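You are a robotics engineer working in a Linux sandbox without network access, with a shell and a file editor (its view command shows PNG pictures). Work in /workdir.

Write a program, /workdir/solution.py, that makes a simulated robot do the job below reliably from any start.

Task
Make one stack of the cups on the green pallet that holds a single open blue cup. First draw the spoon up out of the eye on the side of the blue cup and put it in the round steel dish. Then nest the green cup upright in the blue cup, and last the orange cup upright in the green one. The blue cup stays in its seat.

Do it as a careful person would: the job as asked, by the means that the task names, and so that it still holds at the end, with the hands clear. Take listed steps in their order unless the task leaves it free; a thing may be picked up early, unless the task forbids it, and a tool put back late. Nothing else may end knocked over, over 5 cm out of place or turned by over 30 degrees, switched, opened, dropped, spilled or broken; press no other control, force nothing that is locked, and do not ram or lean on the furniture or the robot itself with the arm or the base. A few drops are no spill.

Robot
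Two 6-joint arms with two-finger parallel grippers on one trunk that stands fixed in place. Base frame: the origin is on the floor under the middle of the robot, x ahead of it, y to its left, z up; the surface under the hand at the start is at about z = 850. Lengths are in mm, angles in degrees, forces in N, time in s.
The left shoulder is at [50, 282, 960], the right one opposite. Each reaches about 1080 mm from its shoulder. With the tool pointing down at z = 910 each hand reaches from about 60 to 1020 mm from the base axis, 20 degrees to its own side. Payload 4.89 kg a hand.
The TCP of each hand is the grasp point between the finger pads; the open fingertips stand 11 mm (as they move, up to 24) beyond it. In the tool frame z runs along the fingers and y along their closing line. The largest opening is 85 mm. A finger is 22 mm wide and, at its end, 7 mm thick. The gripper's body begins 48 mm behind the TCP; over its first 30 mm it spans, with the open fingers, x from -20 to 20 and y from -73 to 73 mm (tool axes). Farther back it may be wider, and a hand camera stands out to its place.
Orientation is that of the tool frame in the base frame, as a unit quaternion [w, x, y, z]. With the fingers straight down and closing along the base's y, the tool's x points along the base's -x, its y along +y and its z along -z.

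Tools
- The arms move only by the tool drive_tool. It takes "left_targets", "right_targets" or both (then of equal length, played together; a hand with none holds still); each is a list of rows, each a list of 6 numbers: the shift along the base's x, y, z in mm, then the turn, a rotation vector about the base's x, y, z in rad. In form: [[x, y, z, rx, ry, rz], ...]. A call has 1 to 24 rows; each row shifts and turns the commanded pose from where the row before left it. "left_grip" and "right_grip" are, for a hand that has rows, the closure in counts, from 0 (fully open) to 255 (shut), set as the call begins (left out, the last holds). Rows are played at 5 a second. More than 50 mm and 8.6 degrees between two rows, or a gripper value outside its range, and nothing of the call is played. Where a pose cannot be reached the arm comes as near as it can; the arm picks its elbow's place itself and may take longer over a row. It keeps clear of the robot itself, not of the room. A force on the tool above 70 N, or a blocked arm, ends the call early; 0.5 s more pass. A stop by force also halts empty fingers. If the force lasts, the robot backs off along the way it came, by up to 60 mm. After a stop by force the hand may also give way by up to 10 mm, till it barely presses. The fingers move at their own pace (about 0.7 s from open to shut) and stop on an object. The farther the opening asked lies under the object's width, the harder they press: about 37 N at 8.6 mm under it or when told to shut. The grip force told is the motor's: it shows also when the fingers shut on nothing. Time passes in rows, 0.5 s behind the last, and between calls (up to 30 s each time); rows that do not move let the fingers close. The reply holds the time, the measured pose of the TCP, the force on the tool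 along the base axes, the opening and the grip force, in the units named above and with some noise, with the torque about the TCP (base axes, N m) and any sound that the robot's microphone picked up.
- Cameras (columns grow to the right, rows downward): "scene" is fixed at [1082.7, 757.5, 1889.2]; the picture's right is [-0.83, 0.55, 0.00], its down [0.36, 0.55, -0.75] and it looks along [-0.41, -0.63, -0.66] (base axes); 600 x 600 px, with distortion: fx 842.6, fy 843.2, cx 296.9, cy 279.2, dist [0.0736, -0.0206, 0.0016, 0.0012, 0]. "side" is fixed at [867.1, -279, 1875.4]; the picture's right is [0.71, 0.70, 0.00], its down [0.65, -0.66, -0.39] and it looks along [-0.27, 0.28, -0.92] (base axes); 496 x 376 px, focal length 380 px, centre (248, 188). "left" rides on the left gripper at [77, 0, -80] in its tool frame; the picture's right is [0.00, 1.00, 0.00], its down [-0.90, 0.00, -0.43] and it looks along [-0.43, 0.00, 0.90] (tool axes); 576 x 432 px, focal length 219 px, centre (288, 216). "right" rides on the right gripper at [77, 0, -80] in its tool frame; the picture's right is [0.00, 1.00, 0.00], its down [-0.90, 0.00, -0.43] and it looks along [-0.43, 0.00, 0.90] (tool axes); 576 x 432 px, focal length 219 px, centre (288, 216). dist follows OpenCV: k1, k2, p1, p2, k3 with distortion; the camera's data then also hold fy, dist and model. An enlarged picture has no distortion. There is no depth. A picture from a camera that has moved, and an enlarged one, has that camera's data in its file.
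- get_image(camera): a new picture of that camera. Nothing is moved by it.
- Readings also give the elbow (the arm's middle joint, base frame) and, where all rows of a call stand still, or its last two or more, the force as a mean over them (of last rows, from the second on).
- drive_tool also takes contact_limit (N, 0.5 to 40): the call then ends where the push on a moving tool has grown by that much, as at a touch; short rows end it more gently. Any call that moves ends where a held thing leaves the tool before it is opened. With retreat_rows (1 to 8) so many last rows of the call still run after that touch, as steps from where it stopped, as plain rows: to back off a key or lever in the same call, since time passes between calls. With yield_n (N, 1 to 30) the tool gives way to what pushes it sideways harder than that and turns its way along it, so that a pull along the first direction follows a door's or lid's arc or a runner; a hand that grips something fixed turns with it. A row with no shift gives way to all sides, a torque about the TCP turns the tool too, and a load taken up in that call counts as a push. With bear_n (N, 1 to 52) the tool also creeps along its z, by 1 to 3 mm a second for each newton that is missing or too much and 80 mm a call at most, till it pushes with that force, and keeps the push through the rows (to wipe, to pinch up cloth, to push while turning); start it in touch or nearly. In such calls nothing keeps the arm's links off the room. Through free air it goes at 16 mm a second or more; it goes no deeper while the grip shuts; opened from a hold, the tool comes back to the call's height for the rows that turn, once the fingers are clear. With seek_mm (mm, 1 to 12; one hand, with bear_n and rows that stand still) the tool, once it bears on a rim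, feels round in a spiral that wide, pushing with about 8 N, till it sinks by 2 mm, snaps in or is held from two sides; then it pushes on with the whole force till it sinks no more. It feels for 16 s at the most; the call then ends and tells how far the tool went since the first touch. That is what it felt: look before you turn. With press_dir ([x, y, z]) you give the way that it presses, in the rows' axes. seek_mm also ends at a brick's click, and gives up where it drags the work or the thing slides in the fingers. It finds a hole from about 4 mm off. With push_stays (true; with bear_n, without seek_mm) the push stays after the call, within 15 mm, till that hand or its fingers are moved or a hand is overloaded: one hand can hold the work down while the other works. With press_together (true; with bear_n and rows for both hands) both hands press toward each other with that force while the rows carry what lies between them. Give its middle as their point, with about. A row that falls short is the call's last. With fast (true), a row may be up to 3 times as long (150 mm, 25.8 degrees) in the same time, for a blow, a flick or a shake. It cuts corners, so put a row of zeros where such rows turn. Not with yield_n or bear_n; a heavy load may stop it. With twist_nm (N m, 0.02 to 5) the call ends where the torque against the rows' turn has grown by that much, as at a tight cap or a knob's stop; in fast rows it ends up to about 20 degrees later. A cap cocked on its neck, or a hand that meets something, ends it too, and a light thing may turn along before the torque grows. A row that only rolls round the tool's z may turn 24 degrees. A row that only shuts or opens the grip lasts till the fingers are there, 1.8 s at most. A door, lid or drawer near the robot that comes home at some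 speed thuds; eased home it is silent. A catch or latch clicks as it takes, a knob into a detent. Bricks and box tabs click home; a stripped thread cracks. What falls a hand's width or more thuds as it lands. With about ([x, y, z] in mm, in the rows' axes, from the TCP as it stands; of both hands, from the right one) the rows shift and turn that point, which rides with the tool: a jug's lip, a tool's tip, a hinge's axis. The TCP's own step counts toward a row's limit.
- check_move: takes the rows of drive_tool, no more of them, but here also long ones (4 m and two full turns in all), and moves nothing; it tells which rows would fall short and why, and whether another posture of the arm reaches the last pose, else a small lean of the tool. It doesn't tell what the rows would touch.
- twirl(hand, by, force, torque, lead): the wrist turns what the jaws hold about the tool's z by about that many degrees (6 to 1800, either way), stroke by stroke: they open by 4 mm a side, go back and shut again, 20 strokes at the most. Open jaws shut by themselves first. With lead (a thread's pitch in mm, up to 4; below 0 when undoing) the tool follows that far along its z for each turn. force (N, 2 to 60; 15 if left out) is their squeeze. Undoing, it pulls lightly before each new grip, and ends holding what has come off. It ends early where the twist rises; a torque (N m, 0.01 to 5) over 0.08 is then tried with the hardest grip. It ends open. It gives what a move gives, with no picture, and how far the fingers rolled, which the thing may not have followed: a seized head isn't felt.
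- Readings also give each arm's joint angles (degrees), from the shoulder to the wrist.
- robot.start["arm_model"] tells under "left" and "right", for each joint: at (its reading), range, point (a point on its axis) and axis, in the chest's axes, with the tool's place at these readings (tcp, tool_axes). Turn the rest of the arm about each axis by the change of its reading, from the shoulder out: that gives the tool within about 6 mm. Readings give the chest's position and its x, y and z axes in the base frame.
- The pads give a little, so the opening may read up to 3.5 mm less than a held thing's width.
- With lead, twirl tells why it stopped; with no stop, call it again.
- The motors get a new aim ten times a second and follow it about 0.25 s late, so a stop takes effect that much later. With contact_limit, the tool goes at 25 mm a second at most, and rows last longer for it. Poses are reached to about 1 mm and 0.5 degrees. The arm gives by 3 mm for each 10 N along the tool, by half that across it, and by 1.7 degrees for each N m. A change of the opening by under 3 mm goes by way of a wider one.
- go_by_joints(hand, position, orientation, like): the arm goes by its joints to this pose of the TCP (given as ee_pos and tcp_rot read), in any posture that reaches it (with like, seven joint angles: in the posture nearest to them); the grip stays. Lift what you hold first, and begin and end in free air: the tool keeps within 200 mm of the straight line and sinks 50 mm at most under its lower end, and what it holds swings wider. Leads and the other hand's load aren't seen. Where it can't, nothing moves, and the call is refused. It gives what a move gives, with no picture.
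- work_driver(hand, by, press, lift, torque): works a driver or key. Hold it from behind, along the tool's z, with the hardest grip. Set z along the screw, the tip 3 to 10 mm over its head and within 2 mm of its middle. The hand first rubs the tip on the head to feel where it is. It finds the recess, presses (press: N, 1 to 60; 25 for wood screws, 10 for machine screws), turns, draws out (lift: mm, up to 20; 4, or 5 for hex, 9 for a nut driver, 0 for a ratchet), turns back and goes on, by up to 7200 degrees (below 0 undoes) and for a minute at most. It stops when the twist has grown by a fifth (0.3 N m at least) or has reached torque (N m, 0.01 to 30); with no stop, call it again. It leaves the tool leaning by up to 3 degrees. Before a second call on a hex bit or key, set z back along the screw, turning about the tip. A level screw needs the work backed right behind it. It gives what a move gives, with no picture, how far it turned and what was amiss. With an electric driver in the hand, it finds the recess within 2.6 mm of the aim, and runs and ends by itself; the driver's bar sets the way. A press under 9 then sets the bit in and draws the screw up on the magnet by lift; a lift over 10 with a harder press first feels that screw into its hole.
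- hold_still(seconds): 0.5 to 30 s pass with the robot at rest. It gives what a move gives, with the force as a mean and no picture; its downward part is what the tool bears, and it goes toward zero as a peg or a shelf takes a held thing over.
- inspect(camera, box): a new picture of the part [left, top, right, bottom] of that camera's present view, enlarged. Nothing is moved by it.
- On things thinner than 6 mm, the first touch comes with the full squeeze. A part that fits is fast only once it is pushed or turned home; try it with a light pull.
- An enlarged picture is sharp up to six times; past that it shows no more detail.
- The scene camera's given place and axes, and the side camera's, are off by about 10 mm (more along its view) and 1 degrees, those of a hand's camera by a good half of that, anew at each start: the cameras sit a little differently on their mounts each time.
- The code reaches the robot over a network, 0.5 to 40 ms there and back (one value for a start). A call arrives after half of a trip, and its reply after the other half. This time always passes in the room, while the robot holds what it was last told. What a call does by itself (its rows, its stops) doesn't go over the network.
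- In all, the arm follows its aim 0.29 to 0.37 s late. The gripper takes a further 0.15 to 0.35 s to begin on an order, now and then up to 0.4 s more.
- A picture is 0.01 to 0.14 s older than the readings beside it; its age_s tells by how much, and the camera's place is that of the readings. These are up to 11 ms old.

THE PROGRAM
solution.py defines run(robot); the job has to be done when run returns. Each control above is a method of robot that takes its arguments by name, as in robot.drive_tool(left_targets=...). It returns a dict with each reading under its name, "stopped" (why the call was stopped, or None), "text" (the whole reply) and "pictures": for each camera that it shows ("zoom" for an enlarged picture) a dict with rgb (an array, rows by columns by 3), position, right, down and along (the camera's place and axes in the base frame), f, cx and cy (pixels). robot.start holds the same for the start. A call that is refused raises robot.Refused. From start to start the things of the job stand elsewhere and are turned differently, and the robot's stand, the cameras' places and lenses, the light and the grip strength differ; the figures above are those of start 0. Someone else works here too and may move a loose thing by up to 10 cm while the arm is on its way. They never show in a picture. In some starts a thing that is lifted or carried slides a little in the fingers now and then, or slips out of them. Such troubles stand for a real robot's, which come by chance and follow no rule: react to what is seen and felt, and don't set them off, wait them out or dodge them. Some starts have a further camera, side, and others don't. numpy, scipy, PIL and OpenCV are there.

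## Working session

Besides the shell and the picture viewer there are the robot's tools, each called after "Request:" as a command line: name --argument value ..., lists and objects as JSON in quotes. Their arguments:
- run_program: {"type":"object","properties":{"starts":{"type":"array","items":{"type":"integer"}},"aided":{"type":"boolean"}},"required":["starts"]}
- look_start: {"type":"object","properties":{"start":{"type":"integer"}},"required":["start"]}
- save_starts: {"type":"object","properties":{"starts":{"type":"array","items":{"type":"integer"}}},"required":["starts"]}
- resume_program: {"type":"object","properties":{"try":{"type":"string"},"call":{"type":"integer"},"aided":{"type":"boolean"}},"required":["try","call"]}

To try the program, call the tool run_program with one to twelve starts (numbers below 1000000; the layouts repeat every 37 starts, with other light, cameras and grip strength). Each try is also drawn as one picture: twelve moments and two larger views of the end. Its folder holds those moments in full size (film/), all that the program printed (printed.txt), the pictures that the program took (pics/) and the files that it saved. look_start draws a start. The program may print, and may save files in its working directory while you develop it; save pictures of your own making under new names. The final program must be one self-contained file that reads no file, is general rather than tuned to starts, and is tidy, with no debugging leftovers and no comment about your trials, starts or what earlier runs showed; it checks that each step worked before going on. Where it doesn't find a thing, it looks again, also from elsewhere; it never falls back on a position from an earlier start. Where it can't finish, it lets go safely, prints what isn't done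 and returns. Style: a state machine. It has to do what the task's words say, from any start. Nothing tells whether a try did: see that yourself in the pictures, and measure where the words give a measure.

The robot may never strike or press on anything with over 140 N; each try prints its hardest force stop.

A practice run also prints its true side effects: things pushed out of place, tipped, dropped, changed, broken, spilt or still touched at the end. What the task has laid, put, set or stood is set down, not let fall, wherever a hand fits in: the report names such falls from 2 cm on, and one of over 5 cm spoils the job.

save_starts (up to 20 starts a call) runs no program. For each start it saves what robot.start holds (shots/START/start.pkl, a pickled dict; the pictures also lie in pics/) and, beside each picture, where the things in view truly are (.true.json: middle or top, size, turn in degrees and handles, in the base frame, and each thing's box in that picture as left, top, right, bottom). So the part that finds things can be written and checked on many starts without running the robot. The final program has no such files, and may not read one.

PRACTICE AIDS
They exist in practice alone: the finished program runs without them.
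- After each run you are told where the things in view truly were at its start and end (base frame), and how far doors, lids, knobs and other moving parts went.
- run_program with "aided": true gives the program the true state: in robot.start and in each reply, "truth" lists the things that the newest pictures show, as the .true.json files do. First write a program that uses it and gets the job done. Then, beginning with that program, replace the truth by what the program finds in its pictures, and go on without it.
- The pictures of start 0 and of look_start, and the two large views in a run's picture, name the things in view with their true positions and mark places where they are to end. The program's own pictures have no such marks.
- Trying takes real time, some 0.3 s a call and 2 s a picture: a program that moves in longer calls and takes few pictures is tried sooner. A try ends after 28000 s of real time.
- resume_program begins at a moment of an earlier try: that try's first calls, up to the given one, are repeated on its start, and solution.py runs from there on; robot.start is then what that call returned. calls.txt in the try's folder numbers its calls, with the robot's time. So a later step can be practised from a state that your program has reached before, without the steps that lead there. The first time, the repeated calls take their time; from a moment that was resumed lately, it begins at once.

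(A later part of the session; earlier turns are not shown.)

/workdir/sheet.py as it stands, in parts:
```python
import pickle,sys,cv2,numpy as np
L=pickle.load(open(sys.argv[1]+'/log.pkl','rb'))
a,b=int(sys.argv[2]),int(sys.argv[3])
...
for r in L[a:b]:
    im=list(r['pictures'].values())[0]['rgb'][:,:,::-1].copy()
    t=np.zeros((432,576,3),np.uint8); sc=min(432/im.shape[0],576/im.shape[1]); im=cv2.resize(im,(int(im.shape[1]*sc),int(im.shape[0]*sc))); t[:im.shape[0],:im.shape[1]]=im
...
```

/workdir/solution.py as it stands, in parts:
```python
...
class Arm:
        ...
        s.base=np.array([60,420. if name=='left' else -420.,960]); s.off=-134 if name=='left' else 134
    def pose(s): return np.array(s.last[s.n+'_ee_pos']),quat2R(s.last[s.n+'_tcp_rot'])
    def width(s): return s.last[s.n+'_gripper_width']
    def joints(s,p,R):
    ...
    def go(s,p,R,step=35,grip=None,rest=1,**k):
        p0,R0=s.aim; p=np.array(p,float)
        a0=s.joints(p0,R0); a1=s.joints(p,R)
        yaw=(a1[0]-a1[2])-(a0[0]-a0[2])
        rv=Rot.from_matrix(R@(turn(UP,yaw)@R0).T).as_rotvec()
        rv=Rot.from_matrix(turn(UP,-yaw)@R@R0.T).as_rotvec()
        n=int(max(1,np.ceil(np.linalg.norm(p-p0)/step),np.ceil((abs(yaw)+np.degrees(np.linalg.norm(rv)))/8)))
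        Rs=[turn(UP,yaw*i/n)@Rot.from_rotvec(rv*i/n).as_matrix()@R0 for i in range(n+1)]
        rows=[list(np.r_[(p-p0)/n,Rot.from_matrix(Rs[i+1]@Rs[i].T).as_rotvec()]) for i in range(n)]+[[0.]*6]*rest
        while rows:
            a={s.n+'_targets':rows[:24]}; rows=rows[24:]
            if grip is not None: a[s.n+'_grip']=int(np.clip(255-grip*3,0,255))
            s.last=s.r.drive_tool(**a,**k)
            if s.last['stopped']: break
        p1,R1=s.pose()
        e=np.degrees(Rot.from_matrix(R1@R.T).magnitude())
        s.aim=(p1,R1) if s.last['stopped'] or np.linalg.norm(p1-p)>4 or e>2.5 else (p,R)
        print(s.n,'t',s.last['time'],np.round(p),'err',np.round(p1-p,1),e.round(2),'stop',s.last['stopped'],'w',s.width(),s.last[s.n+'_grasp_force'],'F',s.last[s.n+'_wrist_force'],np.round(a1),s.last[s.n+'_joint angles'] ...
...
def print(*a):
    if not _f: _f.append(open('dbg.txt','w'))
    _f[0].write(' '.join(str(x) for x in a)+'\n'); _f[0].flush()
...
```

```bash
mkdir -p /workdir/src && cd /workdir && df -h . | tail -1 && du -sh runs && cat > src/a_base.py <<'EOF'
"""Put the spoon of the blue cup in the steel dish, then nest the green and the orange cup in the blue one.

Lengths are in mm and angles in degrees, in the base frame unless a name says otherwise.
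A pose is a pair (position, rotation matrix). A cup is given by the middle of its rim and by its
axis, which points from the bottom to the mouth.
"""
import cv2
import numpy as np
from scipy.ndimage import gaussian_filter, gaussian_filter1d
from scipy.optimize import least_squares, minimize
from scipy.spatial.transform import Rotation

UP = np.array([0.0, 0.0, 1.0])
TOOL_DOWN = np.diag([-1.0, 1.0, -1.0])
TABLE = 850.0

# The hand and the arm.
CAMERA_PLACE = np.array([77.0, 0.0, -80.0])
CAMERA_AXES = np.array([[0.0, -0.9015, -0.4328], [1.0, 0.0, 0.0], [0.0, -0.4328, 0.9015]])
FINGERTIP = 23.5
WRIST_BEHIND_TCP = 242.0
WRIST_LINK = 100.0
SHOULDER_OFFSET = 134.0
STRETCH_RANGE = (200.0, 808.0)
ROLL_LIMIT = 168.0

# The cups.
CUP_HEIGHT = 95.0
RIM_RADIUS = 41.3
MOUTH_RADIUS = 38.8
BOTTOM_RADIUS = 27.4
BAND_DEPTH = 24.0
BAND_RADIUS = 37.6
EYE_DEPTH = 14.0
EYE_REACH = 58.0
WALL_TAPER = 8.3
NEST_PITCH = 24.5
SEAT_HEIGHT = 27.7
PALLET_HEIGHT = 51.0

# The dish.
DISH_RADIUS = 74.0
DISH_HEIGHT = 42.0
DISH_FLOOR = 14.0


# ---------------------------------------------------------------- geometry

def length(v):
    return np.linalg.norm(v, axis=-1)


def unit(v):
    return v / np.maximum(length(v), 1e-9)[..., None]


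def dot(a, b):
    return np.sum(a * b, axis=-1)


def flat(v):
    return v * np.array([1.0, 1.0, 0.0])


def sin(angle):
    return np.sin(np.radians(angle))


def cos(angle):
    return np.cos(np.radians(angle))


def heading(angle):
    return np.stack([cos(angle), sin(angle), np.zeros(np.shape(angle))], axis=-1)


def bearing(v):
    return np.degrees(np.arctan2(v[..., 1], v[..., 0]))


def angle_between(a, b):
    return np.degrees(np.arccos(np.clip(dot(unit(a), unit(b)), -1.0, 1.0)))


def turn(axis, angle):
    return Rotation.from_rotvec(np.multiply.outer(np.radians(angle), unit(axis))).as_matrix()


def turn_size(a, b):
    return np.degrees(Rotation.from_matrix(a @ np.swapaxes(b, -1, -2)).magnitude())


def frame(z, x):
    """The rotation with this z axis whose x axis lies nearest to x."""
    z = unit(z)
    x = unit(x - z * dot(x, z)[..., None])
    return np.stack([x, np.cross(z, x), np.broadcast_to(z, x.shape)], axis=-1)


def plane_axes(normal):
    return frame(normal, np.eye(3)[np.argmin(np.abs(normal))])


def circle(centre, axis, radius, count=24):
    return centre + radius * heading(np.arange(count) * 360.0 / count) @ plane_axes(axis).T


EOF
cat > src/b_picture.py <<'EOF'
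# ---------------------------------------------------------------- pictures

class Picture:
    """A camera picture with its projection. The mount is the camera's offset from its given place."""

    def __init__(self, data, mount=np.zeros(6)):
        self.rgb = np.ascontiguousarray(data["rgb"])
        self.size = np.array(self.rgb.shape[1::-1])
        self.given_position = np.array(data["position"], float)
        self.given_axes = frame(np.array(data["along"], float), np.array(data["right"], float))
        self.focal = np.array([data["f"], data.get("fy", data["f"])], float)
        self.middle = np.array([data["cx"], data["cy"]], float) - 0.5
        self.radial = np.array(data.get("dist", (0.0, 0.0)), float)[:2]
        self.set_mount(mount)

    def set_mount(self, mount):
        self.position = self.given_position + self.given_axes @ mount[:3]
        self.axes = self.given_axes @ Rotation.from_rotvec(np.radians(mount[3:])).as_matrix()

    def distortion(self, xy):
        square = np.minimum(dot(xy, xy), 1.0)[..., None]
        return 1.0 + self.radial[0] * square + self.radial[1] * square ** 2

    def project(self, points):
        local = (points - self.position) @ self.axes
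        xy = local[..., :2] / np.maximum(local[..., 2:], 1.0)
        return self.middle + self.focal * xy * self.distortion(xy)

    def on_plane(self, pixels, point, normal=UP):
        """Where the rays through these pixels meet a plane."""
        xy = seen = (pixels - self.middle) / self.focal
        for _ in range(3):
            xy = seen / self.distortion(xy)
        rays = np.concatenate([xy, np.ones_like(xy[..., :1])], axis=-1) @ self.axes.T
        return self.position + rays * ((point - self.position) @ normal / (rays @ normal))[..., None]

    def shows(self, points):
        pixels = self.project(points)
        return np.all((pixels >= 0) & (pixels <= self.size - 1), axis=-1)

    def pixels_per_mm(self, point):
        return self.focal[0] / max((point - self.position) @ self.axes[:, 2], 1.0)

    def sample(self, image, grid):
        """The image's values at a two-dimensional array of points in the room."""
        pixels = np.clip(self.project(grid), -9, 9999).astype(np.float32)
        return cv2.remap(image, pixels, None, cv2.INTER_LINEAR, borderMode=cv2.BORDER_REPLICATE)


EOF
cat > src/d_motion.py <<'EOF'
# ---------------------------------------------------------------- arms and free space

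class Arm:
    """One arm: its readings, its reach, its moves and its camera."""

    def __init__(self, robot, name):
        self.robot, self.name = robot, name
        self.side = 1.0 if name == "left" else -1.0
        self.base = np.add(robot.start["chest position"], robot.start["arm_model"][name]["point"][0])
        self.reply = robot.start
        self.aim = self.pose
        self.mount = np.zeros(6)
        self.calibrated = False
        self.load = np.zeros((0, 4))

    @property
    def pose(self):
        w, x, y, z = self.reply[self.name + "_tcp_rot"]
        return np.array(self.reply[self.name + "_ee_pos"], float), Rotation.from_quat([x, y, z, w]).as_matrix()

    @property
    def opening(self):
        return self.reply[self.name + "_gripper_width"]

    def posture(self, position, rotation):
        """Shoulder azimuth, stretch, wrist pitch, wrist roll and the two wrist points of tool poses."""
        z = rotation[..., 2]
        wrist = position - WRIST_BEHIND_TCP * z
        span = wrist - self.base
        offset = np.arcsin(np.minimum(SHOULDER_OFFSET / length(flat(span)), 1.0))
        azimuth = bearing(span) + self.side * np.degrees(offset)
        ahead = heading(azimuth)
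        link = unit(np.cross(z, np.cross(UP, ahead)))
        inner = span - WRIST_LINK * link
        stretch = np.hypot(dot(inner, ahead), inner[..., 2])
        pitch = np.degrees(np.arctan2(link[..., 2], dot(link, ahead)))
        x = rotation[..., 0]
        roll = np.degrees(np.arctan2(dot(np.cross(x, link), z), -dot(link, x)))
        return azimuth, stretch, pitch, roll, wrist, self.base + inner

    def strain(self, position, rotation):
        """Zero for easy poses, growing toward the limits of the arm and infinite beyond them."""
        _, stretch, pitch, roll, wrist, _ = self.posture(position, rotation)
        feasible = ((stretch > STRETCH_RANGE[0]) & (stretch < STRETCH_RANGE[1]) & (np.abs(roll) < ROLL_LIMIT)
                    & (pitch > -50) & (pitch < 75) & (wrist[..., 0] > 200))
        strain = (np.maximum(stretch - 740, 0) + np.maximum(330 - stretch, 0) / 2
                  + np.maximum(np.abs(roll) - 120, 0) + np.maximum(-pitch - 15, 0) * 2)
        return np.where(feasible, strain, np.inf)

    def spheres(self, position, rotation, opening=None):
        """Spheres (x, y, z, radius) that cover the hand, its load and the wrist at tool poses."""
        half = (self.opening if opening is None else opening) / 2
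        finger = [(0, half + 4, 5, 12), (0, half + 9, -15, 14), (0, half + 14, -36, 17), (0, half / 2 + 30, -62, 21)]
        body = [(0, 0, -85, 40), (0, 0, -125, 48), (0, 0, -170, 48), (82, 0, -92, 30), (55, 0, -125, 25)]
        parts = np.vstack([finger, np.multiply(finger, (1, -1, 1, 1)), body, self.load])
        centres = position[..., None, :] + parts[:, :3] @ np.swapaxes(rotation, -1, -2)
        wrist = np.stack(self.posture(position, rotation)[4:], axis=-2)
        radii = np.broadcast_to(np.append(parts[:, 3], (65, 65))[:, None], centres.shape[:-2] + (len(parts) + 2, 1))
        return np.concatenate([np.concatenate([centres, wrist], axis=-2), radii], axis=-1)

    def line(self, start, goal, step):
        """Poses along a straight line. The tool turns the way round that the wrist roll allows."""
        begin, end = self.posture(*start), self.posture(*goal)
        yaw = (end[0] - end[3]) - (begin[0] - begin[3])
        rest = Rotation.from_matrix(turn(UP, -yaw) @ goal[1] @ start[1].T).as_rotvec()
        angle = abs(yaw) + np.degrees(length(rest))
        count = int(np.ceil(max(length(goal[0] - start[0]) / step, angle / 8, 1)))
        share = np.linspace(0, 1, count + 1)
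        rotations = turn(UP, yaw * share) @ Rotation.from_rotvec(np.outer(share, rest)).as_matrix() @ start[1]
        return start[0] + np.outer(share, goal[0] - start[0]), rotations

    def follow(self, positions, rotations, opening=None, rest=1, **options):
        """Drive through these poses. True if the last one was reached."""
        rows, previous = [], self.aim
        for pose in zip(positions, rotations):
            row = np.append(pose[0] - previous[0], Rotation.from_matrix(pose[1] @ previous[1].T).as_rotvec())
            if np.abs(row).max() > 1e-6:
                count = int(np.ceil(max(length(row[:3]) / 42, np.degrees(length(row[3:])) / 8.4)))
                rows += [(row / count).tolist()] * count
            previous = pose
        rows += [[0.0] * 6] * rest
        if opening is not None:
            options[self.name + "_grip"] = int(np.clip(round(255 - 3 * opening), 0, 255))
        for first in range(0, len(rows), 24):
            self.reply = self.robot.drive_tool(**{self.name + "_targets": rows[first:first + 24]}, **options)
            if self.reply["stopped"]:
                break
        position, rotation = self.pose
        arrived = (not self.reply["stopped"] and length(position - previous[0]) < 5
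                   and turn_size(rotation, previous[1]) < 3)
        self.aim = previous if arrived else (position, rotation)
        return arrived

    def move(self, position, rotation=None, step=25, **options):
        goal = position, self.aim[1] if rotation is None else rotation
        return self.follow(*self.line(self.aim, goal, step), **options)

    def shift(self, offset, **options):
        return self.move(self.aim[0] + offset, **options)

    def grip(self, opening):
        self.move(*self.aim, opening=opening, rest=4)

    def picture(self):
        return Picture(self.robot.get_image(camera=self.name)["pictures"][self.name], self.mount)

    def close_up(self, centre, radius):
        """An enlarged picture of a ball-shaped region."""
        position, rotation = self.pose
        local = ((centre - position) @ rotation - CAMERA_PLACE) @ CAMERA_AXES
        corners = local + radius * np.vstack([circle(np.zeros(3), unit(local), 1.1), unit(local)])
        pixels = (288, 216) + 218.6 * corners[:, :2] / np.maximum(corners[:, 2:], 10)
        low = np.clip(pixels.min(axis=0), 0, (476, 352))
        high = np.clip(pixels.max(axis=0), low + (100, 80), (576, 432))
        reply = self.robot.inspect(camera=self.name, box=[int(value) for value in (*low, *high)])
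        return Picture(reply["pictures"]["zoom"], self.mount)


class Room:
    """The things on the table, each as upright cylinders (x, y, radius, top)."""

    def __init__(self):
        self.things = {}

    def put(self, name, centres, radius, top):
        centres = np.atleast_2d(centres)
        self.things[name] = np.column_stack([centres[:, :2], np.full(len(centres), radius),
                                             np.broadcast_to(top, len(centres))])

    def gaps(self, spheres, ignore):
        """Sideways and upward distances from the middles of spheres to every cylinder."""
        cylinders = np.vstack([(0, 0, 1e4, TABLE)] + [v for name, v in self.things.items() if name not in ignore])
        offsets = spheres[..., None, :2] - cylinders[:, :2]
        return np.maximum(length(offsets) - cylinders[:, 2], 0), spheres[..., None, 2] - cylinders[:, 3]

    def clearance(self, spheres, ignore=()):
        aside, above = self.gaps(spheres, ignore)
        return np.min(np.hypot(aside, np.maximum(above, 0)) - spheres[..., 3:], axis=(-1, -2))

    def lift_needed(self, spheres, margin, ignore=()):
        aside, above = self.gaps(spheres, ignore)
        square = (spheres[..., 3:] + margin) ** 2 - aside ** 2
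        lift = np.where(square > 0, np.sqrt(np.abs(square)) - above, 0)
        return np.maximum(lift.max(axis=(-1, -2)), 0)

    def route(self, arm, goal, opening=None, step=30):
        """The cheapest free path to a pose, going round things or over them, or None."""
        straight, rotations = arm.line(arm.aim, goal, step)
        share = np.linspace(0, 1, len(straight))
        aside = np.outer(np.sin(np.pi * share), unit(np.cross(UP, goal[0] - arm.aim[0])))
        slope = np.abs(np.subtract.outer(share, share)) * step * len(share)
        widest = max(arm.opening, opening or 0)
        best, lowest = None, np.inf
        for margin in (25, 12, 4):
            for swerve in (0, 50, -50, 100, -100, 150, -150):
                positions = straight + swerve * aside
                lift = self.lift_needed(arm.spheres(positions, rotations, widest), margin)
                lift = np.max(lift - slope, axis=1)
                positions = positions + np.outer(lift, UP)
                strain = arm.strain(positions[1:], rotations[1:]).max()
                cost = abs(swerve) / 3 + lift.mean() + lift.max() + strain / 2 + (25 - margin) * 10
                if cost < lowest:
                    best, lowest = (np.vstack([positions, goal[0]]), np.vstack([rotations, [goal[1]]])), cost
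        return best

    def travel(self, arm, goal, opening=None, step=30, rest=2):
        path = self.route(arm, goal, opening, step)
        return path is not None and arm.follow(*path, opening=opening, rest=rest, )

    def viewpoints(self, arm, target, toward, distance, roll=None):
        """Tool poses whose camera sees the target, clear of the fingers, from about this direction; best first."""
        inward = unit(flat(arm.base - target))
        spins = turn(UP, np.arange(0, 360, 15.0))
        poses = []
        for lean in (0, 0.2, 0.45, 0.8, 1.3):
            sight = -unit(toward + lean * inward)
            for across in (0, 24, -24):
                in_tool = CAMERA_AXES @ unit(np.array([np.tan(np.radians(across)), -0.28, 1.0]))
                rotations = plane_axes(sight) @ spins @ plane_axes(in_tool).T
                positions = target - distance * sight - rotations @ CAMERA_PLACE
                rolls = arm.posture(positions, rotations)[3]
                wanted = arm.posture(*arm.aim)[3] if roll is None else roll
                cost = (arm.strain(positions, rotations) + 200 * lean + abs(across) / 2
                        + np.abs(rolls - wanted) * (0.2 if roll is None else 1.0)
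                        + np.maximum(angle_between(rotations[..., 2], -UP) - 30, 0))
                free = np.isfinite(cost) & (self.clearance(arm.spheres(positions, rotations, 85)) > 25)
                poses += [(cost[i], positions[i], rotations[i]) for i in np.flatnonzero(free)]
        return [pose[1:] for pose in sorted(poses, key=lambda pose: pose[0])]

    def face(self, arm, target, toward, distance, roll=None):
        """Bring the arm's camera to a viewpoint of the target."""
        return any(self.travel(arm, pose, step=40) for pose in self.viewpoints(arm, target, toward, distance, roll)[:4])


EOF
cat > src/collect1.py <<'EOF'
import pickle
def trim(t):
    c=np.array(t['centre'],float)-8.5*heading(t['yaw']); c[2]=t['foot_top_z'][1]; return c
def run(robot):
    log=[]; f=open('dbg.txt','w')
    A={n:Arm(robot,n) for n in('left','right')}; room=Room()
    tr=robot.start['truth']
    green,blue,orange=[t for t in tr if t['name']=='cup']
    dish=np.array([t for t in tr if t['name']=='steel parts dish'][0]['centre'],float); dish[2]=892
    C=trim(blue)
    room.put('blue',C,60,1000); room.put('green',trim(green),60,945); room.put('orange',trim(orange),60,945); room.put('dish',dish,76,893); room.put('pallet',C+[57,54,0],140,901)
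    gi,ins=robot.get_image,robot.inspect
    class P:
        start=robot.start
        def drive_tool(s,**k): return robot.drive_tool(**k)
        def get_image(s,**k): r=gi(**k); s.r=r; return r
        def inspect(s,**k): r=ins(**k); s.r=r; s.box=k['box']; return r
    px=P()
    for a in A.values(): a.robot=px
    def keep(a,tag,**k):
        d=dict(list(px.r['pictures'].values())[0]); d['png']=cv2.imencode('.png',d.pop('rgb'))[1]
        log.append(dict(arm=a.name,tag=tag,pic=d,truth=px.r['truth'],pose=a.pose,**k))
        f.write(f"{tag} {a.name} t={a.reply['time']} {np.round(a.pose[0])} err {np.round(a.pose[0]-a.aim[0],1)} {np.round(a.posture(*a.pose)[:4])} {a.reply[a.name+'_joint angles']} {a.reply['stopped']} {k}\n")
    for a in A.values():
        for x in (430,690):
            ok=room.travel(a,(np.array([x,a.side*240,1200.]),TOOL_DOWN),step=40); a.picture(); keep(a,'survey',ok=ok)
        room.travel(a,(np.array([400,a.side*480,1200.]),TOOL_DOWN),step=40)
    for a in A.values():
        b=bearing(a.base-C)
        for az,el,d,roll in ((0,52,280,0),(55,62,180,-90),(-55,62,180,90),(0,90,200,None)):
            ok=room.face(a,C,heading(b+az)*cos(el)+UP*sin(el),d,roll); a.close_up(C,75); keep(a,'cal',ok=ok)
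        if a.name=='right':
            er=heading(blue['yaw'])
            ok=room.face(a,C+51*er,er*cos(35)+UP*sin(35),170); a.close_up(C+51*er,45); keep(a,'front',ok=ok)
            ok=room.face(a,dish,UP,260); a.close_up(dish,110); keep(a,'dish',ok=ok)
        cup=green if a.name=='right' else orange
        c=trim(cup); b=bearing(a.base-c)
        for az in (50,-50):
            ok=room.face(a,c-45*UP,heading(b+az)*cos(50)+UP*sin(50),260); a.close_up(c-45*UP,95); keep(a,'oblique',ok=ok)
            cup=min([t for t in px.r['truth'] if t['name']=='cup'],key=lambda t:length(trim(t)-c)); c=trim(cup)
        ok=room.face(a,c,UP,200); a.close_up(c,75); keep(a,'top',ok=ok)
        room.travel(a,(np.array([400,a.side*480,1200.]),TOOL_DOWN),step=40)
    pickle.dump(dict(log=log,start=robot.start),open('log.pkl','wb')); f.close()
EOF
cat src/a_base.py src/b_picture.py src/d_motion.py src/collect1.py > solution.py && python -c "
import solution as s,numpy as np
print(s.CAMERA_AXES.T, np.linalg.det(s.CAMERA_AXES))"
```

```text
/dev/vda        252G  2.1G   80G   3% /
585M	runs
[[ 0.      1.      0.    ]
 [-0.9015  0.     -0.4328]
 [-0.4328  0.      0.9015]] 1.00001809
```

Request:
run_program --starts '[2,15]' --aided true

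```text
start 2: the program ran to its end; ended at 90 s after 46 calls; force stops 0; side effects: none; picture: runs/008_start2/film.png
truly, at the start (base frame, mm): coffee spoon middle [894.0, -115.0, 942.0], turned -24.0 degrees; steel parts dish middle [603.0, -447.0, 871.0], turned 171.0 degrees; cup middle [483.0, -157.0, 898.0], turned 172.0 degrees; cup middle [902.0, -76.0, 925.0], turned -100.0 degrees; cup middle [444.0, -6.0, 898.0], turned -116.0 degrees
truly, at the end (base frame, mm): coffee spoon middle [894.0, -115.0, 942.0], turned -24.0 degrees; steel parts dish middle [603.0, -447.0, 871.0], turned 171.0 degrees; cup middle [483.0, -157.0, 898.0], turned 172.0 degrees; cup middle [902.0, -76.0, 925.0], turned -100.0 degrees; cup middle [444.0, -6.0, 898.0], turned -116.0 degrees; puzzle tray middle [670.0, 420.0, 856.0], turned -88.0 degrees

start 15: the program ran to its end; ended at 77 s after 44 calls; force stops 0; side effects: none; picture: runs/008_start15/film.png
truly, at the start (base frame, mm): coffee spoon middle [658.0, 43.0, 942.0], turned -24.0 degrees; steel parts dish middle [347.0, -299.0, 871.0], turned 57.0 degrees; cup middle [287.0, -52.0, 898.0], turned 57.0 degrees; cup middle [666.0, 82.0, 925.0], turned -100.0 degrees; cup middle [326.0, 151.0, 898.0], turned -17.0 degrees; cup pallet middle [724.0, 144.0, 875.0], turned -90.0 degrees
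truly, at the end (base frame, mm): coffee spoon middle [658.0, 43.0, 942.0], turned -24.0 degrees; steel parts dish middle [347.0, -299.0, 871.0], turned 57.0 degrees; cup middle [287.0, -52.0, 898.0], turned 57.0 degrees; cup middle [666.0, 82.0, 925.0], turned -100.0 degrees; cup middle [326.0, 151.0, 898.0], turned -17.0 degrees; puzzle tray middle [570.0, 420.0, 856.0], turned -88.0 degrees; stepped puzzle piece middle [624.0, -462.0, 853.0], turned -174.0 degrees; cup pallet middle [600.0, -655.0, 875.0], turned -90.0 degrees; L-shaped puzzle piece middle [612.0, -364.0, 853.0], turned -172.0 degrees; puzzle tile middle [648.0, -409.0, 853.0], turned -84.0 degrees
```

```bash
cd /workdir && cat runs/008_start2/dbg.txt | cut -c1-190; cat > sh2.py <<'EOF'
import pickle,sys,cv2,numpy as np
def load(d):
    L=pickle.load(open(d+'/log.pkl','rb'))
    for r in L['log']:
        if 'pic' in r: r['pic']['rgb']=cv2.imdecode(r['pic']['png'],1)
    return L
def sheet(ims,tags=None,cols=5,w=384,h=288,out='v/a.png'):
    o=[]
    for i,im in enumerate(ims):
        if im.ndim==2: im=np.dstack([im]*3)
        im=im[:,:,::-1]; t=np.zeros((h,w,3),np.uint8); sc=min(h/im.shape[0],w/im.shape[1]); im=cv2.resize(im,(int(im.shape[1]*sc),int(im.shape[0]*sc)),interpolation=cv2.INTER_AREA); t[:im.shape[0],:im.shape[1]]=im
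        if tags: cv2.putText(t,str(tags[i]),(3,15),0,.5,(0,255,255),1)
        o.append(t)
    while len(o)%cols: o.append(o[0]*0)
    cv2.imwrite(out,np.vstack([np.hstack(o[i:i+cols]) for i in range(0,len(o),cols)]))
if __name__=='__main__':
    L=[r for r in load(sys.argv[1])['log'] if 'pic' in r]
    idx=range(len(L))[int(sys.argv[2]):int(sys.argv[3])]
    sheet([L[i]['pic']['rgb'] for i in idx],[f"{i} {L[i]['tag']} {L[i]['arm']}" for i in idx])
EOF
python sh2.py runs/008_start2 0 20; python -c "
from sh2 import *
for r in load('runs/008_start2')['log'][4:8]: print({k:v for k,v in r['pic'].items() if k not in('png','rgb')}, r['pic']['rgb'].shape, r['pose'][1][:,2])"
```

```text
survey left t=2.1 [ 429.  239. 1199.] err [-0.9 -0.7 -0.8] [ -7. 561.   0.  -7.] [7.1, -13.3, 0.0, 93.3, 80.1, 90.0, 7.0] None {'ok': np.True_}
survey left t=4.5 [ 690.  240. 1199.] err [-0.5  0.1 -0.7] [ -4. 724.   0.  -4.] [4.1, 21.9, 0.0, 55.2, 77.1, 90.0, 4.1] None {'ok': np.True_}
survey right t=9.6 [ 429. -239. 1201.] err [-0.6  0.7  1.2] [  7. 563.  -0.   7.] [7.1, -13.2, 0.0, 93.0, 79.8, 90.1, 7.1] None {'ok': np.True_}
survey right t=12.1 [ 689. -240. 1199.] err [-1.4  0.  -0.7] [  4. 724.  -0.   4.] [4.2, 21.7, 0.0, 55.5, 77.2, 90.1, 4.2] None {'ok': np.True_}
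cal left t=19.6 [ 847.  -26. 1158.] err [-2.7 -0.8 -0.2] [-19. 781.  27.   0.] [19.1, 45.8, 0.0, 33.9, 107.2, 83.1, -0.4] None {'ok': True}
cal left t=24.1 [ 901.  -34. 1088.] err [ 0.  -0.1  0.4] [-24. 750.  45. -92.] [23.7, 50.2, 0.0, 46.6, 141.6, 103.5, 92.1] None {'ok': True}
cal left t=33.1 [ 877.  -82. 1088.] err [ 0.1  1.6 -0.5] [-17. 750.  39. 104.] [17.3, 49.5, 0.0, 46.7, 135.6, 64.9, -104.3] None {'ok': True}
cal left t=35.8 [ 844. -115. 1085.] err [-0.2  0.7 -0.4] [-24. 760.  36. 126.] [24.2, 49.1, 0.0, 43.3, 128.1, 82.2, -126.2] None {'ok': True}
oblique left t=39.9 [290. -42. 993.] err [-0.6  1.1 -1.5] [-62. 519.  -9.  46.] [61.8, 12.5, 0.0, 101.1, 104.4, 119.3, -46.3] None {'ok': True}
oblique left t=43.8 [ 492.   67. 1061.] err [-0.1  0.9  0.1] [-11. 514.  -4.  54.] [11.2, 4.3, 0.0, 102.2, 102.2, 57.9, -53.7] None {'ok': True}
top left t=46.7 [ 448.  -59. 1052.] err [-0.1  1.  -0.3] [-42. 636.  -6.  48.] [41.5, 20.3, 0.0, 77.9, 91.7, 97.6, -47.9] None {'ok': True}
cal right t=54.8 [ 846. -112. 1158.] err [-1.5  0.1  0.5] [ 10. 727.  27.   7.] [9.6, 33.8, 0.0, 54.5, 115.3, 80.9, 6.6] None {'ok': True}
cal right t=59.5 [ 908.  -50. 1091.] err [-0.6 -0.2  0.1] [ 11. 732.  36. -83.] [11.4, 44.0, 0.0, 52.7, 133.2, 75.4, -82.6] None {'ok': True}
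cal right t=67.4 [ 862. -105. 1066.] err [-0.1  0.1  0.8] [ 15. 733.  22. 105.] [15.4, 41.8, 0.0, 52.4, 116.5, 100.6, 104.5] None {'ok': True}
cal right t=69.3 [ 917. -138. 1089.] err [-0.7  0.   1.1] [ 10. 765.  25. 117.] [10.3, 46.7, 0.0, 41.1, 112.8, 92.2, 116.7] None {'ok': True}
front right t=72.8 [ 852. -209.  971.] err [-0.7 -0.6 -0.1] [-10. 634.   9. 122.] [-10.4, 43.5, 0.0, 78.3, 130.7, 26.2, 121.8] None {'ok': True}
dish right t=76.1 [ 560. -491. 1059.] err [ 0.9 -0.1 -0.4] [-28. 492.   3. 107.] [-28.3, -2.6, 0.0, 106.1, 106.4, 80.4, 106.9] None {'ok': True}
oblique right t=80.8 [ 528. -308. 1008.] err [ 0.5  1.3 -0.5] [-12. 491. -13.  -2.] [-11.5, 2.9, 0.0, 106.2, 96.0, 73.4, -2.3] None {'ok': True}
oblique right t=84.3 [ 435.  -94. 1056.] err [-0.2 -1.  -0.4] [ 40. 452.  12.  13.] [40.1, -1.0, 0.0, 113.0, 124.1, 121.5, 13.2] None {'ok': True}
top right t=87.2 [ 553. -158. 1053.] err [-0.4  0.5 -0.2] [ 13. 595. -10.  13.] [13.1, 13.1, 0.0, 86.6, 89.9, 87.8, 13.0] None {'ok': True}
{'position': array([ 751.3,   17.8, 1193.2]), 'right': array([ 0.3824,  0.9183, -0.1029]), 'down': array([ 0.5863, -0.155 ,  0.7951]), 'along': array([ 0.7142, -0.3643, -0.5976]), 'f': 679.5, 'cx': 283.3, 'cy': 419.6, 'age_s': 0.039} (432, 576, 3) [ 0.39271659 -0.26326225 -0.88117346]
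{'position': array([ 826.4, -103.6, 1132.3]), 'right': array([-0.6592,  0.2504, -0.7091]), 'down': array([-0.1153,  0.8982,  0.4243]), 'along': array([ 0.7432,  0.3614, -0.5631]), 'f': 387.1, 'cx': 66.7, 'cy': 355.9, 'age_s': 0.044} (432, 576, 3) [ 0.72057478 -0.0606151  -0.69072266]
{'position': array([ 895.9,   17.9, 1131.3]), 'right': array([ 0.586 , -0.4149,  0.696 ]), 'down': array([-0.8059, -0.3882,  0.4471]), 'along': array([ 0.0847, -0.8229, -0.5619]), 'f': 390.3, 'cx': 508.5, 'cy': 353.5, 'age_s': 0.045} (432, 576, 3) [ 0.42347775 -0.57647622 -0.69881454]
{'position': array([ 868.8,  -47.5, 1168.7]), 'right': array([ 0.3163, -0.7836,  0.5347]), 'down': array([-0.9461, -0.3025,  0.1162]), 'along': array([ 0.0707, -0.5426, -0.837 ]), 'f': 433.2, 'cx': 522.8, 'cy': 364.6, 'age_s': 0.044} (432, 576, 3) [ 0.46963721 -0.36017759 -0.80604776]
```

View /workdir/v/a.png

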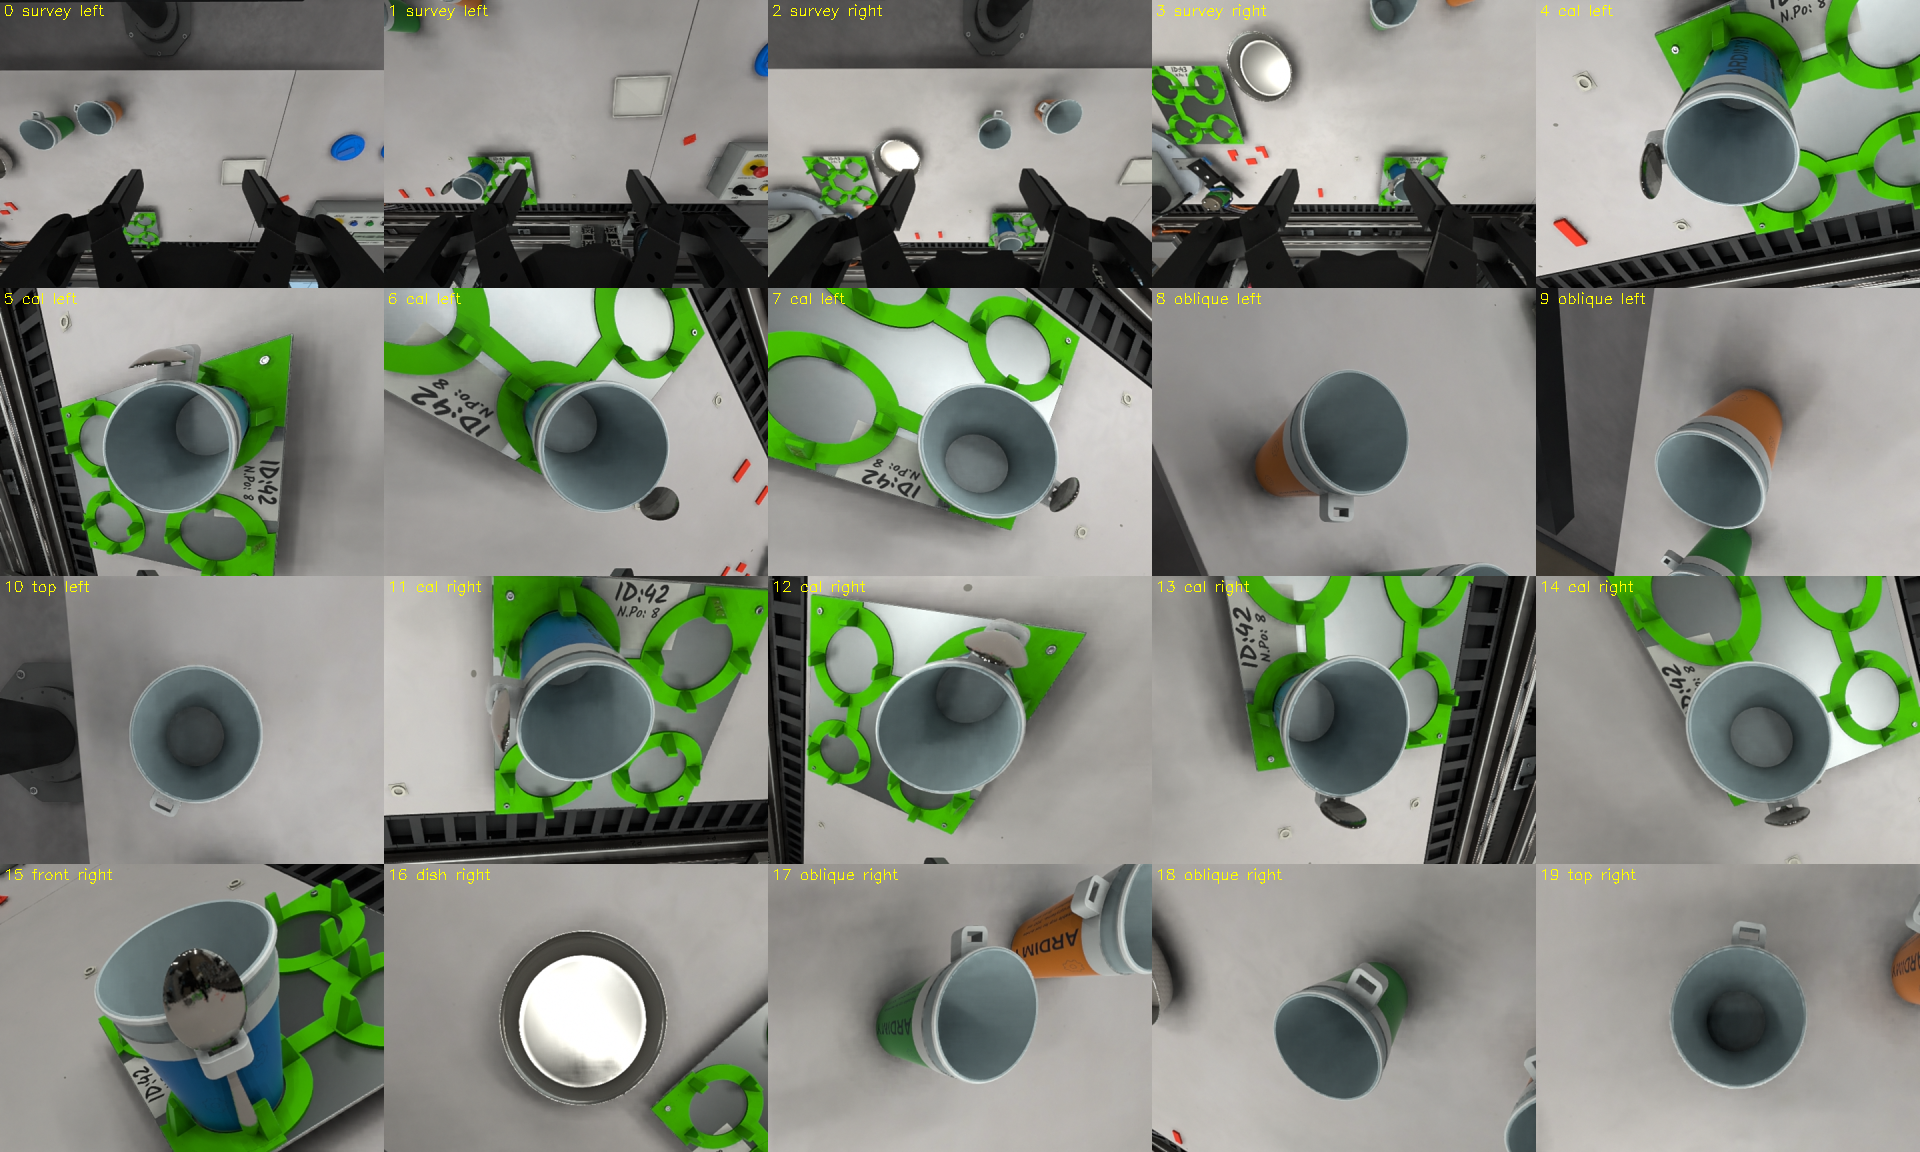

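```bash
cd /workdir && python - <<'EOF'
s=open('src/collect1.py').read()
s=s.replace("""        for x in (430,690):
            ok=room.travel(a,(np.array([x,a.side*240,1200.]),TOOL_DOWN),step=40); a.picture(); keep(a,'survey',ok=ok)
""","""        for eye,tg in (((340,200,1290),(620,300,850)),((420,470,1290),(600,30,850))):
            eye=np.multiply(eye,(1.,a.side,1)); tg=np.multiply(tg,(1.,a.side,1))
            z=CAMERA_AXES@unit(np.array([0,-.28,1.])); R=frame(tg-eye,-UP)@frame(z,np.array([1.,0,0])).T
            ok=room.travel(a,(eye-R@CAMERA_PLACE,R),step=40); a.picture(); keep(a,'survey',ok=ok)
""").replace("(0,52,280,0),(55,62,180,-90),(-55,62,180,90),(0,90,200,None)","(0,50,280,0),(55,60,170,-90),(-55,60,170,90),(0,90,200,None)")
open('src/collect1.py','w').write(s)
EOF
cat src/a_base.py src/b_picture.py src/d_motion.py src/collect1.py > solution.py
```

```text
(no output)
```

Request:
run_program --starts '[37,38,40,41,45,47,48,51,54,55]' --aided true

```text
start 37: the program ran to its end; ended at 99 s after 47 calls; force stops 0; side effects: none; picture: runs/009_start37/film.png
truly, at the start (base frame, mm): coffee spoon middle [858.0, 43.0, 942.0], turned -24.0 degrees; steel parts dish middle [657.0, -259.0, 871.0], turned 36.0 degrees; cup middle [764.0, -48.0, 898.0], turned -177.0 degrees; cup middle [866.0, 82.0, 925.0], turned -100.0 degrees; cup middle [502.0, 243.0, 898.0], turned -79.0 degrees
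truly, at the end (base frame, mm): coffee spoon middle [858.0, 43.0, 942.0], turned -24.0 degrees; steel parts dish middle [657.0, -259.0, 871.0], turned 36.0 degrees; cup middle [764.0, -48.0, 898.0], turned -177.0 degrees; cup middle [866.0, 82.0, 925.0], turned -100.0 degrees; cup middle [502.0, 243.0, 898.0], turned -79.0 degrees; puzzle tray middle [670.0, 420.0, 856.0], turned -88.0 degrees

start 38: the program ran to its end; ended at 91 s after 46 calls; force stops 0; side effects: none; picture: runs/009_start38/film.png
truly, at the start (base frame, mm): coffee spoon middle [844.0, -140.0, 942.0], turned -24.0 degrees; steel parts dish middle [845.0, -337.0, 871.0], turned -13.0 degrees; cup middle [497.0, -266.0, 898.0], turned 24.0 degrees; cup middle [852.0, -101.0, 925.0], turned -100.0 degrees; cup middle [598.0, 174.0, 898.0], turned -150.0 degrees
truly, at the end (base frame, mm): coffee spoon middle [844.0, -140.0, 942.0], turned -24.0 degrees; steel parts dish middle [845.0, -337.0, 871.0], turned -13.0 degrees; cup middle [497.0, -266.0, 898.0], turned 24.0 degrees; cup middle [852.0, -101.0, 925.0], turned -100.0 degrees; cup middle [598.0, 174.0, 898.0], turned -150.0 degrees; puzzle tray middle [620.0, 420.0, 856.0], turned -88.0 degrees; cup pallet middle [650.0, -655.0, 875.0], turned -90.0 degrees

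start 40: the program ran to its end; ended at 86 s after 45 calls; force stops 0; side effects: none; picture: runs/009_start40/film.png
truly, at the start (base frame, mm): coffee spoon middle [679.0, -7.0, 942.0], turned -24.0 degrees; steel parts dish middle [446.0, -271.0, 871.0], turned -67.0 degrees; cup middle [362.0, 17.0, 898.0], turned -21.0 degrees; cup middle [687.0, 32.0, 925.0], turned -100.0 degrees; cup middle [412.0, 367.0, 898.0], turned 112.0 degrees; puzzle tray middle [570.0, 370.0, 856.0], turned -88.0 degrees
truly, at the end (base frame, mm): coffee spoon middle [679.0, -7.0, 942.0], turned -24.0 degrees; steel parts dish middle [446.0, -271.0, 871.0], turned -67.0 degrees; cup middle [362.0, 17.0, 898.0], turned -21.0 degrees; cup middle [687.0, 32.0, 925.0], turned -100.0 degrees; cup middle [412.0, 367.0, 898.0], turned 112.0 degrees; puzzle tray middle [570.0, 370.0, 856.0], turned -88.0 degrees; L-shaped puzzle piece middle [634.0, -414.0, 853.0], turned -172.0 degrees; stepped puzzle piece middle [646.0, -512.0, 853.0], turned -174.0 degrees; cup pallet middle [600.0, -705.0, 875.0], turned -90.0 degrees; puzzle tile middle [670.0, -459.0, 853.0], turned -84.0 degrees

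start 41: the program ran to its end; ended at 92 s after 46 calls; force stops 0; side effects: none; picture: runs/009_start41/film.png
truly, at the start (base frame, mm): coffee spoon middle [794.0, 31.0, 942.0], turned -24.0 degrees; steel parts dish middle [460.0, -295.0, 871.0], turned -53.0 degrees; cup middle [455.0, -20.0, 898.0], turned 75.0 degrees; cup middle [802.0, 70.0, 925.0], turned -100.0 degrees; cup middle [495.0, 180.0, 898.0], turned 146.0 degrees
truly, at the end (base frame, mm): coffee spoon middle [794.0, 31.0, 942.0], turned -24.0 degrees; steel parts dish middle [460.0, -295.0, 871.0], turned -53.0 degrees; cup middle [455.0, -20.0, 898.0], turned 75.0 degrees; cup middle [802.0, 70.0, 925.0], turned -100.0 degrees; cup middle [495.0, 180.0, 898.0], turned 146.0 degrees; puzzle tray middle [570.0, 470.0, 856.0], turned -88.0 degrees; cup pallet middle [600.0, -605.0, 875.0], turned -90.0 degrees

start 45: the program ran to its end; ended at 86 s after 46 calls; force stops 0; side effects: none; picture: runs/009_start45/film.png
truly, at the start (base frame, mm): coffee spoon middle [673.0, -6.0, 943.0], turned -97.0 degrees; steel parts dish middle [523.0, -446.0, 871.0], turned 94.0 degrees; cup middle [625.0, -187.0, 898.0], turned 126.0 degrees; cup middle [680.0, 32.0, 925.0], turned -100.0 degrees; cup middle [389.0, 173.0, 898.0], turned 36.0 degrees; L-shaped puzzle piece middle [626.0, -414.0, 853.0], turned -172.0 degrees; puzzle tile middle [662.0, -459.0, 853.0], turned -84.0 degrees; stepped puzzle piece middle [638.0, -512.0, 853.0], turned -174.0 degrees; cup pallet middle [739.0, 94.0, 876.0], turned -90.0 degrees
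truly, at the end (base frame, mm): coffee spoon middle [673.0, -6.0, 943.0], turned -97.0 degrees; steel parts dish middle [523.0, -446.0, 871.0], turned 94.0 degrees; cup middle [625.0, -187.0, 898.0], turned 126.0 degrees; cup middle [680.0, 32.0, 925.0], turned -100.0 degrees; cup middle [389.0, 173.0, 898.0], turned 36.0 degrees; lid stopper middle [528.0, 685.0, 872.0], turned to 0.0 degrees (shut 0.0, open 80.0); cup lid middle [519.0, 704.0, 860.0], turned 110.0 degrees; L-shaped puzzle piece middle [626.0, -414.0, 853.0], turned -172.0 degrees; stepped puzzle piece middle [638.0, -512.0, 853.0], turned -174.0 degrees; puzzle tray middle [620.0, 370.0, 856.0], turned -88.0 degrees; puzzle tile middle [662.0, -459.0, 853.0], turned -84.0 degrees
truly, parts that move: lid stopper turns from 0 (shut) to 80 (open) degrees: 0 at the start, 0 to 0 on the way, 0 at the end

start 47: the program ran to its end; ended at 92 s after 47 calls; force stops 0; side effects: none; picture: runs/009_start47/film.png
truly, at the start (base frame, mm): coffee spoon middle [844.0, 75.0, 942.0], turned -24.0 degrees; steel parts dish middle [804.0, -42.0, 873.0], turned 7.0 degrees; cup middle [375.0, 105.0, 898.0], turned 81.0 degrees; cup middle [852.0, 114.0, 925.0], turned -100.0 degrees; cup middle [543.0, 190.0, 898.0], turned 47.0 degrees
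truly, at the end (base frame, mm): coffee spoon middle [844.0, 75.0, 942.0], turned -24.0 degrees; steel parts dish middle [804.0, -42.0, 873.0], turned 7.0 degrees; cup middle [375.0, 105.0, 898.0], turned 81.0 degrees; cup middle [852.0, 114.0, 925.0], turned -100.0 degrees; cup middle [543.0, 190.0, 898.0], turned 47.0 degrees; lid stopper middle [529.0, 685.0, 872.0], turned to 0.0 degrees (shut 0.0, open 80.0); cup lid middle [519.0, 703.0, 860.0], turned 110.0 degrees; puzzle tray middle [620.0, 370.0, 856.0], turned -88.0 degrees
truly, parts that move: lid stopper turns from 0 (shut) to 80 (open) degrees: 0 at the start, 0 to 0 on the way, 0 at the end; rail carriage slides from 0 (shut) to 300 (open) mm: 0 at the start, 0 to 0 on the way, 0 at the end

start 48: the program ran to its end; ended at 93 s after 46 calls; force stops 0; side effects: none; picture: runs/009_start48/film.png
truly, at the start (base frame, mm): coffee spoon middle [842.0, -94.0, 943.0], turned -38.0 degrees; steel parts dish middle [626.0, -303.0, 871.0], turned -160.0 degrees; cup middle [701.0, -67.0, 898.0], turned 93.0 degrees; cup middle [849.0, -55.0, 926.0], turned -100.0 degrees; cup middle [638.0, 166.0, 898.0], turned 165.0 degrees; puzzle tray middle [620.0, 370.0, 856.0], turned -88.0 degrees
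truly, at the end (base frame, mm): coffee spoon middle [842.0, -94.0, 943.0], turned -38.0 degrees; steel parts dish middle [626.0, -303.0, 871.0], turned -160.0 degrees; cup middle [701.0, -67.0, 898.0], turned 93.0 degrees; cup middle [849.0, -55.0, 926.0], turned -100.0 degrees; cup middle [638.0, 166.0, 898.0], turned 165.0 degrees; puzzle tray middle [620.0, 370.0, 856.0], turned -88.0 degrees

start 51: the program ran to its end; ended at 91 s after 46 calls; force stops 0; side effects: none; picture: runs/009_start51/film.png
truly, at the start (base frame, mm): coffee spoon middle [794.0, -82.0, 942.0], turned -24.0 degrees; steel parts dish middle [426.0, -337.0, 871.0], turned 38.0 degrees; cup middle [741.0, -208.0, 898.0], turned -41.0 degrees; cup middle [802.0, -43.0, 925.0], turned -100.0 degrees; cup middle [640.0, 95.0, 898.0], turned -73.0 degrees; puzzle tray middle [570.0, 370.0, 856.0], turned -88.0 degrees
truly, at the end (base frame, mm): coffee spoon middle [794.0, -82.0, 942.0], turned -24.0 degrees; steel parts dish middle [426.0, -337.0, 871.0], turned 38.0 degrees; cup middle [741.0, -208.0, 898.0], turned -41.0 degrees; cup middle [802.0, -43.0, 925.0], turned -100.0 degrees; cup middle [640.0, 95.0, 898.0], turned -73.0 degrees; lid stopper middle [478.0, 685.0, 872.0], turned to 0.0 degrees (shut 0.0, open 80.0); puzzle tray middle [570.0, 370.0, 856.0], turned -88.0 degrees; cup lid middle [469.0, 704.0, 860.0], turned 110.0 degrees; cup pallet middle [600.0, -705.0, 875.0], turned -90.0 degrees
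truly, parts that move: lid stopper turns from 0 (shut) to 80 (open) degrees: 0 at the start, 0 to 0 on the way, 0 at the end

start 54: the program ran to its end; ended at 99 s after 49 calls; force stops 0; side effects: none; picture: runs/009_start54/film.png
truly, at the start (base frame, mm): coffee spoon middle [784.0, 93.0, 942.0], turned -24.0 degrees; steel parts dish middle [459.0, -274.0, 871.0], turned 13.0 degrees; cup middle [661.0, 69.0, 898.0], turned -168.0 degrees; cup middle [792.0, 132.0, 925.0], turned -100.0 degrees; cup middle [332.0, 164.0, 898.0], turned -175.0 degrees
truly, at the end (base frame, mm): coffee spoon middle [784.0, 93.0, 942.0], turned -24.0 degrees; steel parts dish middle [459.0, -274.0, 871.0], turned 13.0 degrees; cup middle [661.0, 69.0, 898.0], turned -168.0 degrees; cup middle [792.0, 132.0, 925.0], turned -100.0 degrees; cup middle [332.0, 164.0, 898.0], turned -175.0 degrees; puzzle tray middle [620.0, 470.0, 856.0], turned -88.0 degrees; cup pallet middle [650.0, -605.0, 875.0], turned -90.0 degrees

start 55: the program ran to its end; ended at 88 s after 46 calls; force stops 0; side effects: none; picture: runs/009_start55/film.png
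truly, at the start (base frame, mm): coffee spoon middle [794.0, -83.0, 942.0], turned -24.0 degrees; steel parts dish middle [665.0, -340.0, 871.0], turned -47.0 degrees; cup middle [497.0, -307.0, 898.0], turned 95.0 degrees; cup middle [802.0, -44.0, 925.0], turned -100.0 degrees; cup middle [431.0, 35.0, 898.0], turned -164.0 degrees; L-shaped puzzle piece middle [749.0, -490.0, 853.0], turned -172.0 degrees; cup pallet middle [600.0, -655.0, 875.0], turned -90.0 degrees; puzzle tile middle [785.0, -535.0, 853.0], turned -84.0 degrees
truly, at the end (base frame, mm): coffee spoon middle [794.0, -83.0, 942.0], turned -24.0 degrees; steel parts dish middle [665.0, -340.0, 871.0], turned -47.0 degrees; cup middle [497.0, -307.0, 898.0], turned 95.0 degrees; cup middle [802.0, -44.0, 925.0], turned -100.0 degrees; cup middle [431.0, 35.0, 898.0], turned -164.0 degrees; puzzle tray middle [570.0, 420.0, 856.0], turned -88.0 degrees; cup pallet middle [600.0, -655.0, 875.0], turned -90.0 degrees
```

```bash
cd /workdir && grep -h -c False runs/009*/dbg.txt | tr '\n' ' '; grep -h False runs/009*/dbg.txt | cut -c1-200; python - <<'EOF'
from sh2 import *
ims=[];tags=[]
for s in (37,45,47,48):
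    L=load(f'runs/009_start{s}')['log']
    for i in (0,1,2,3): ims.append(L[i]['pic']['rgb']); tags.append(f'{s} {i}')
sheet(ims,tags,cols=4,w=480,h=360)
EOF
```

```text
0 0 1 0 0 0 0 0 1 0 oblique right t=79.5 [ 451. -108. 1004.] err [ 1.7 -1.8 -0.8] [ 14. 509. -14.   2.] [14.3, 6.3, 0.0, 103.0, 94.9, 72.6, 2.0] None {'ok': False}
oblique left t=40.9 [ 750.   96. 1081.] err [ 0.7 -0.8 -0.1] [-18. 728.   5. 118.] [17.7, 35.2, 0.0, 54.2, 94.1, 98.4, -117.7] None {'ok': False}
```

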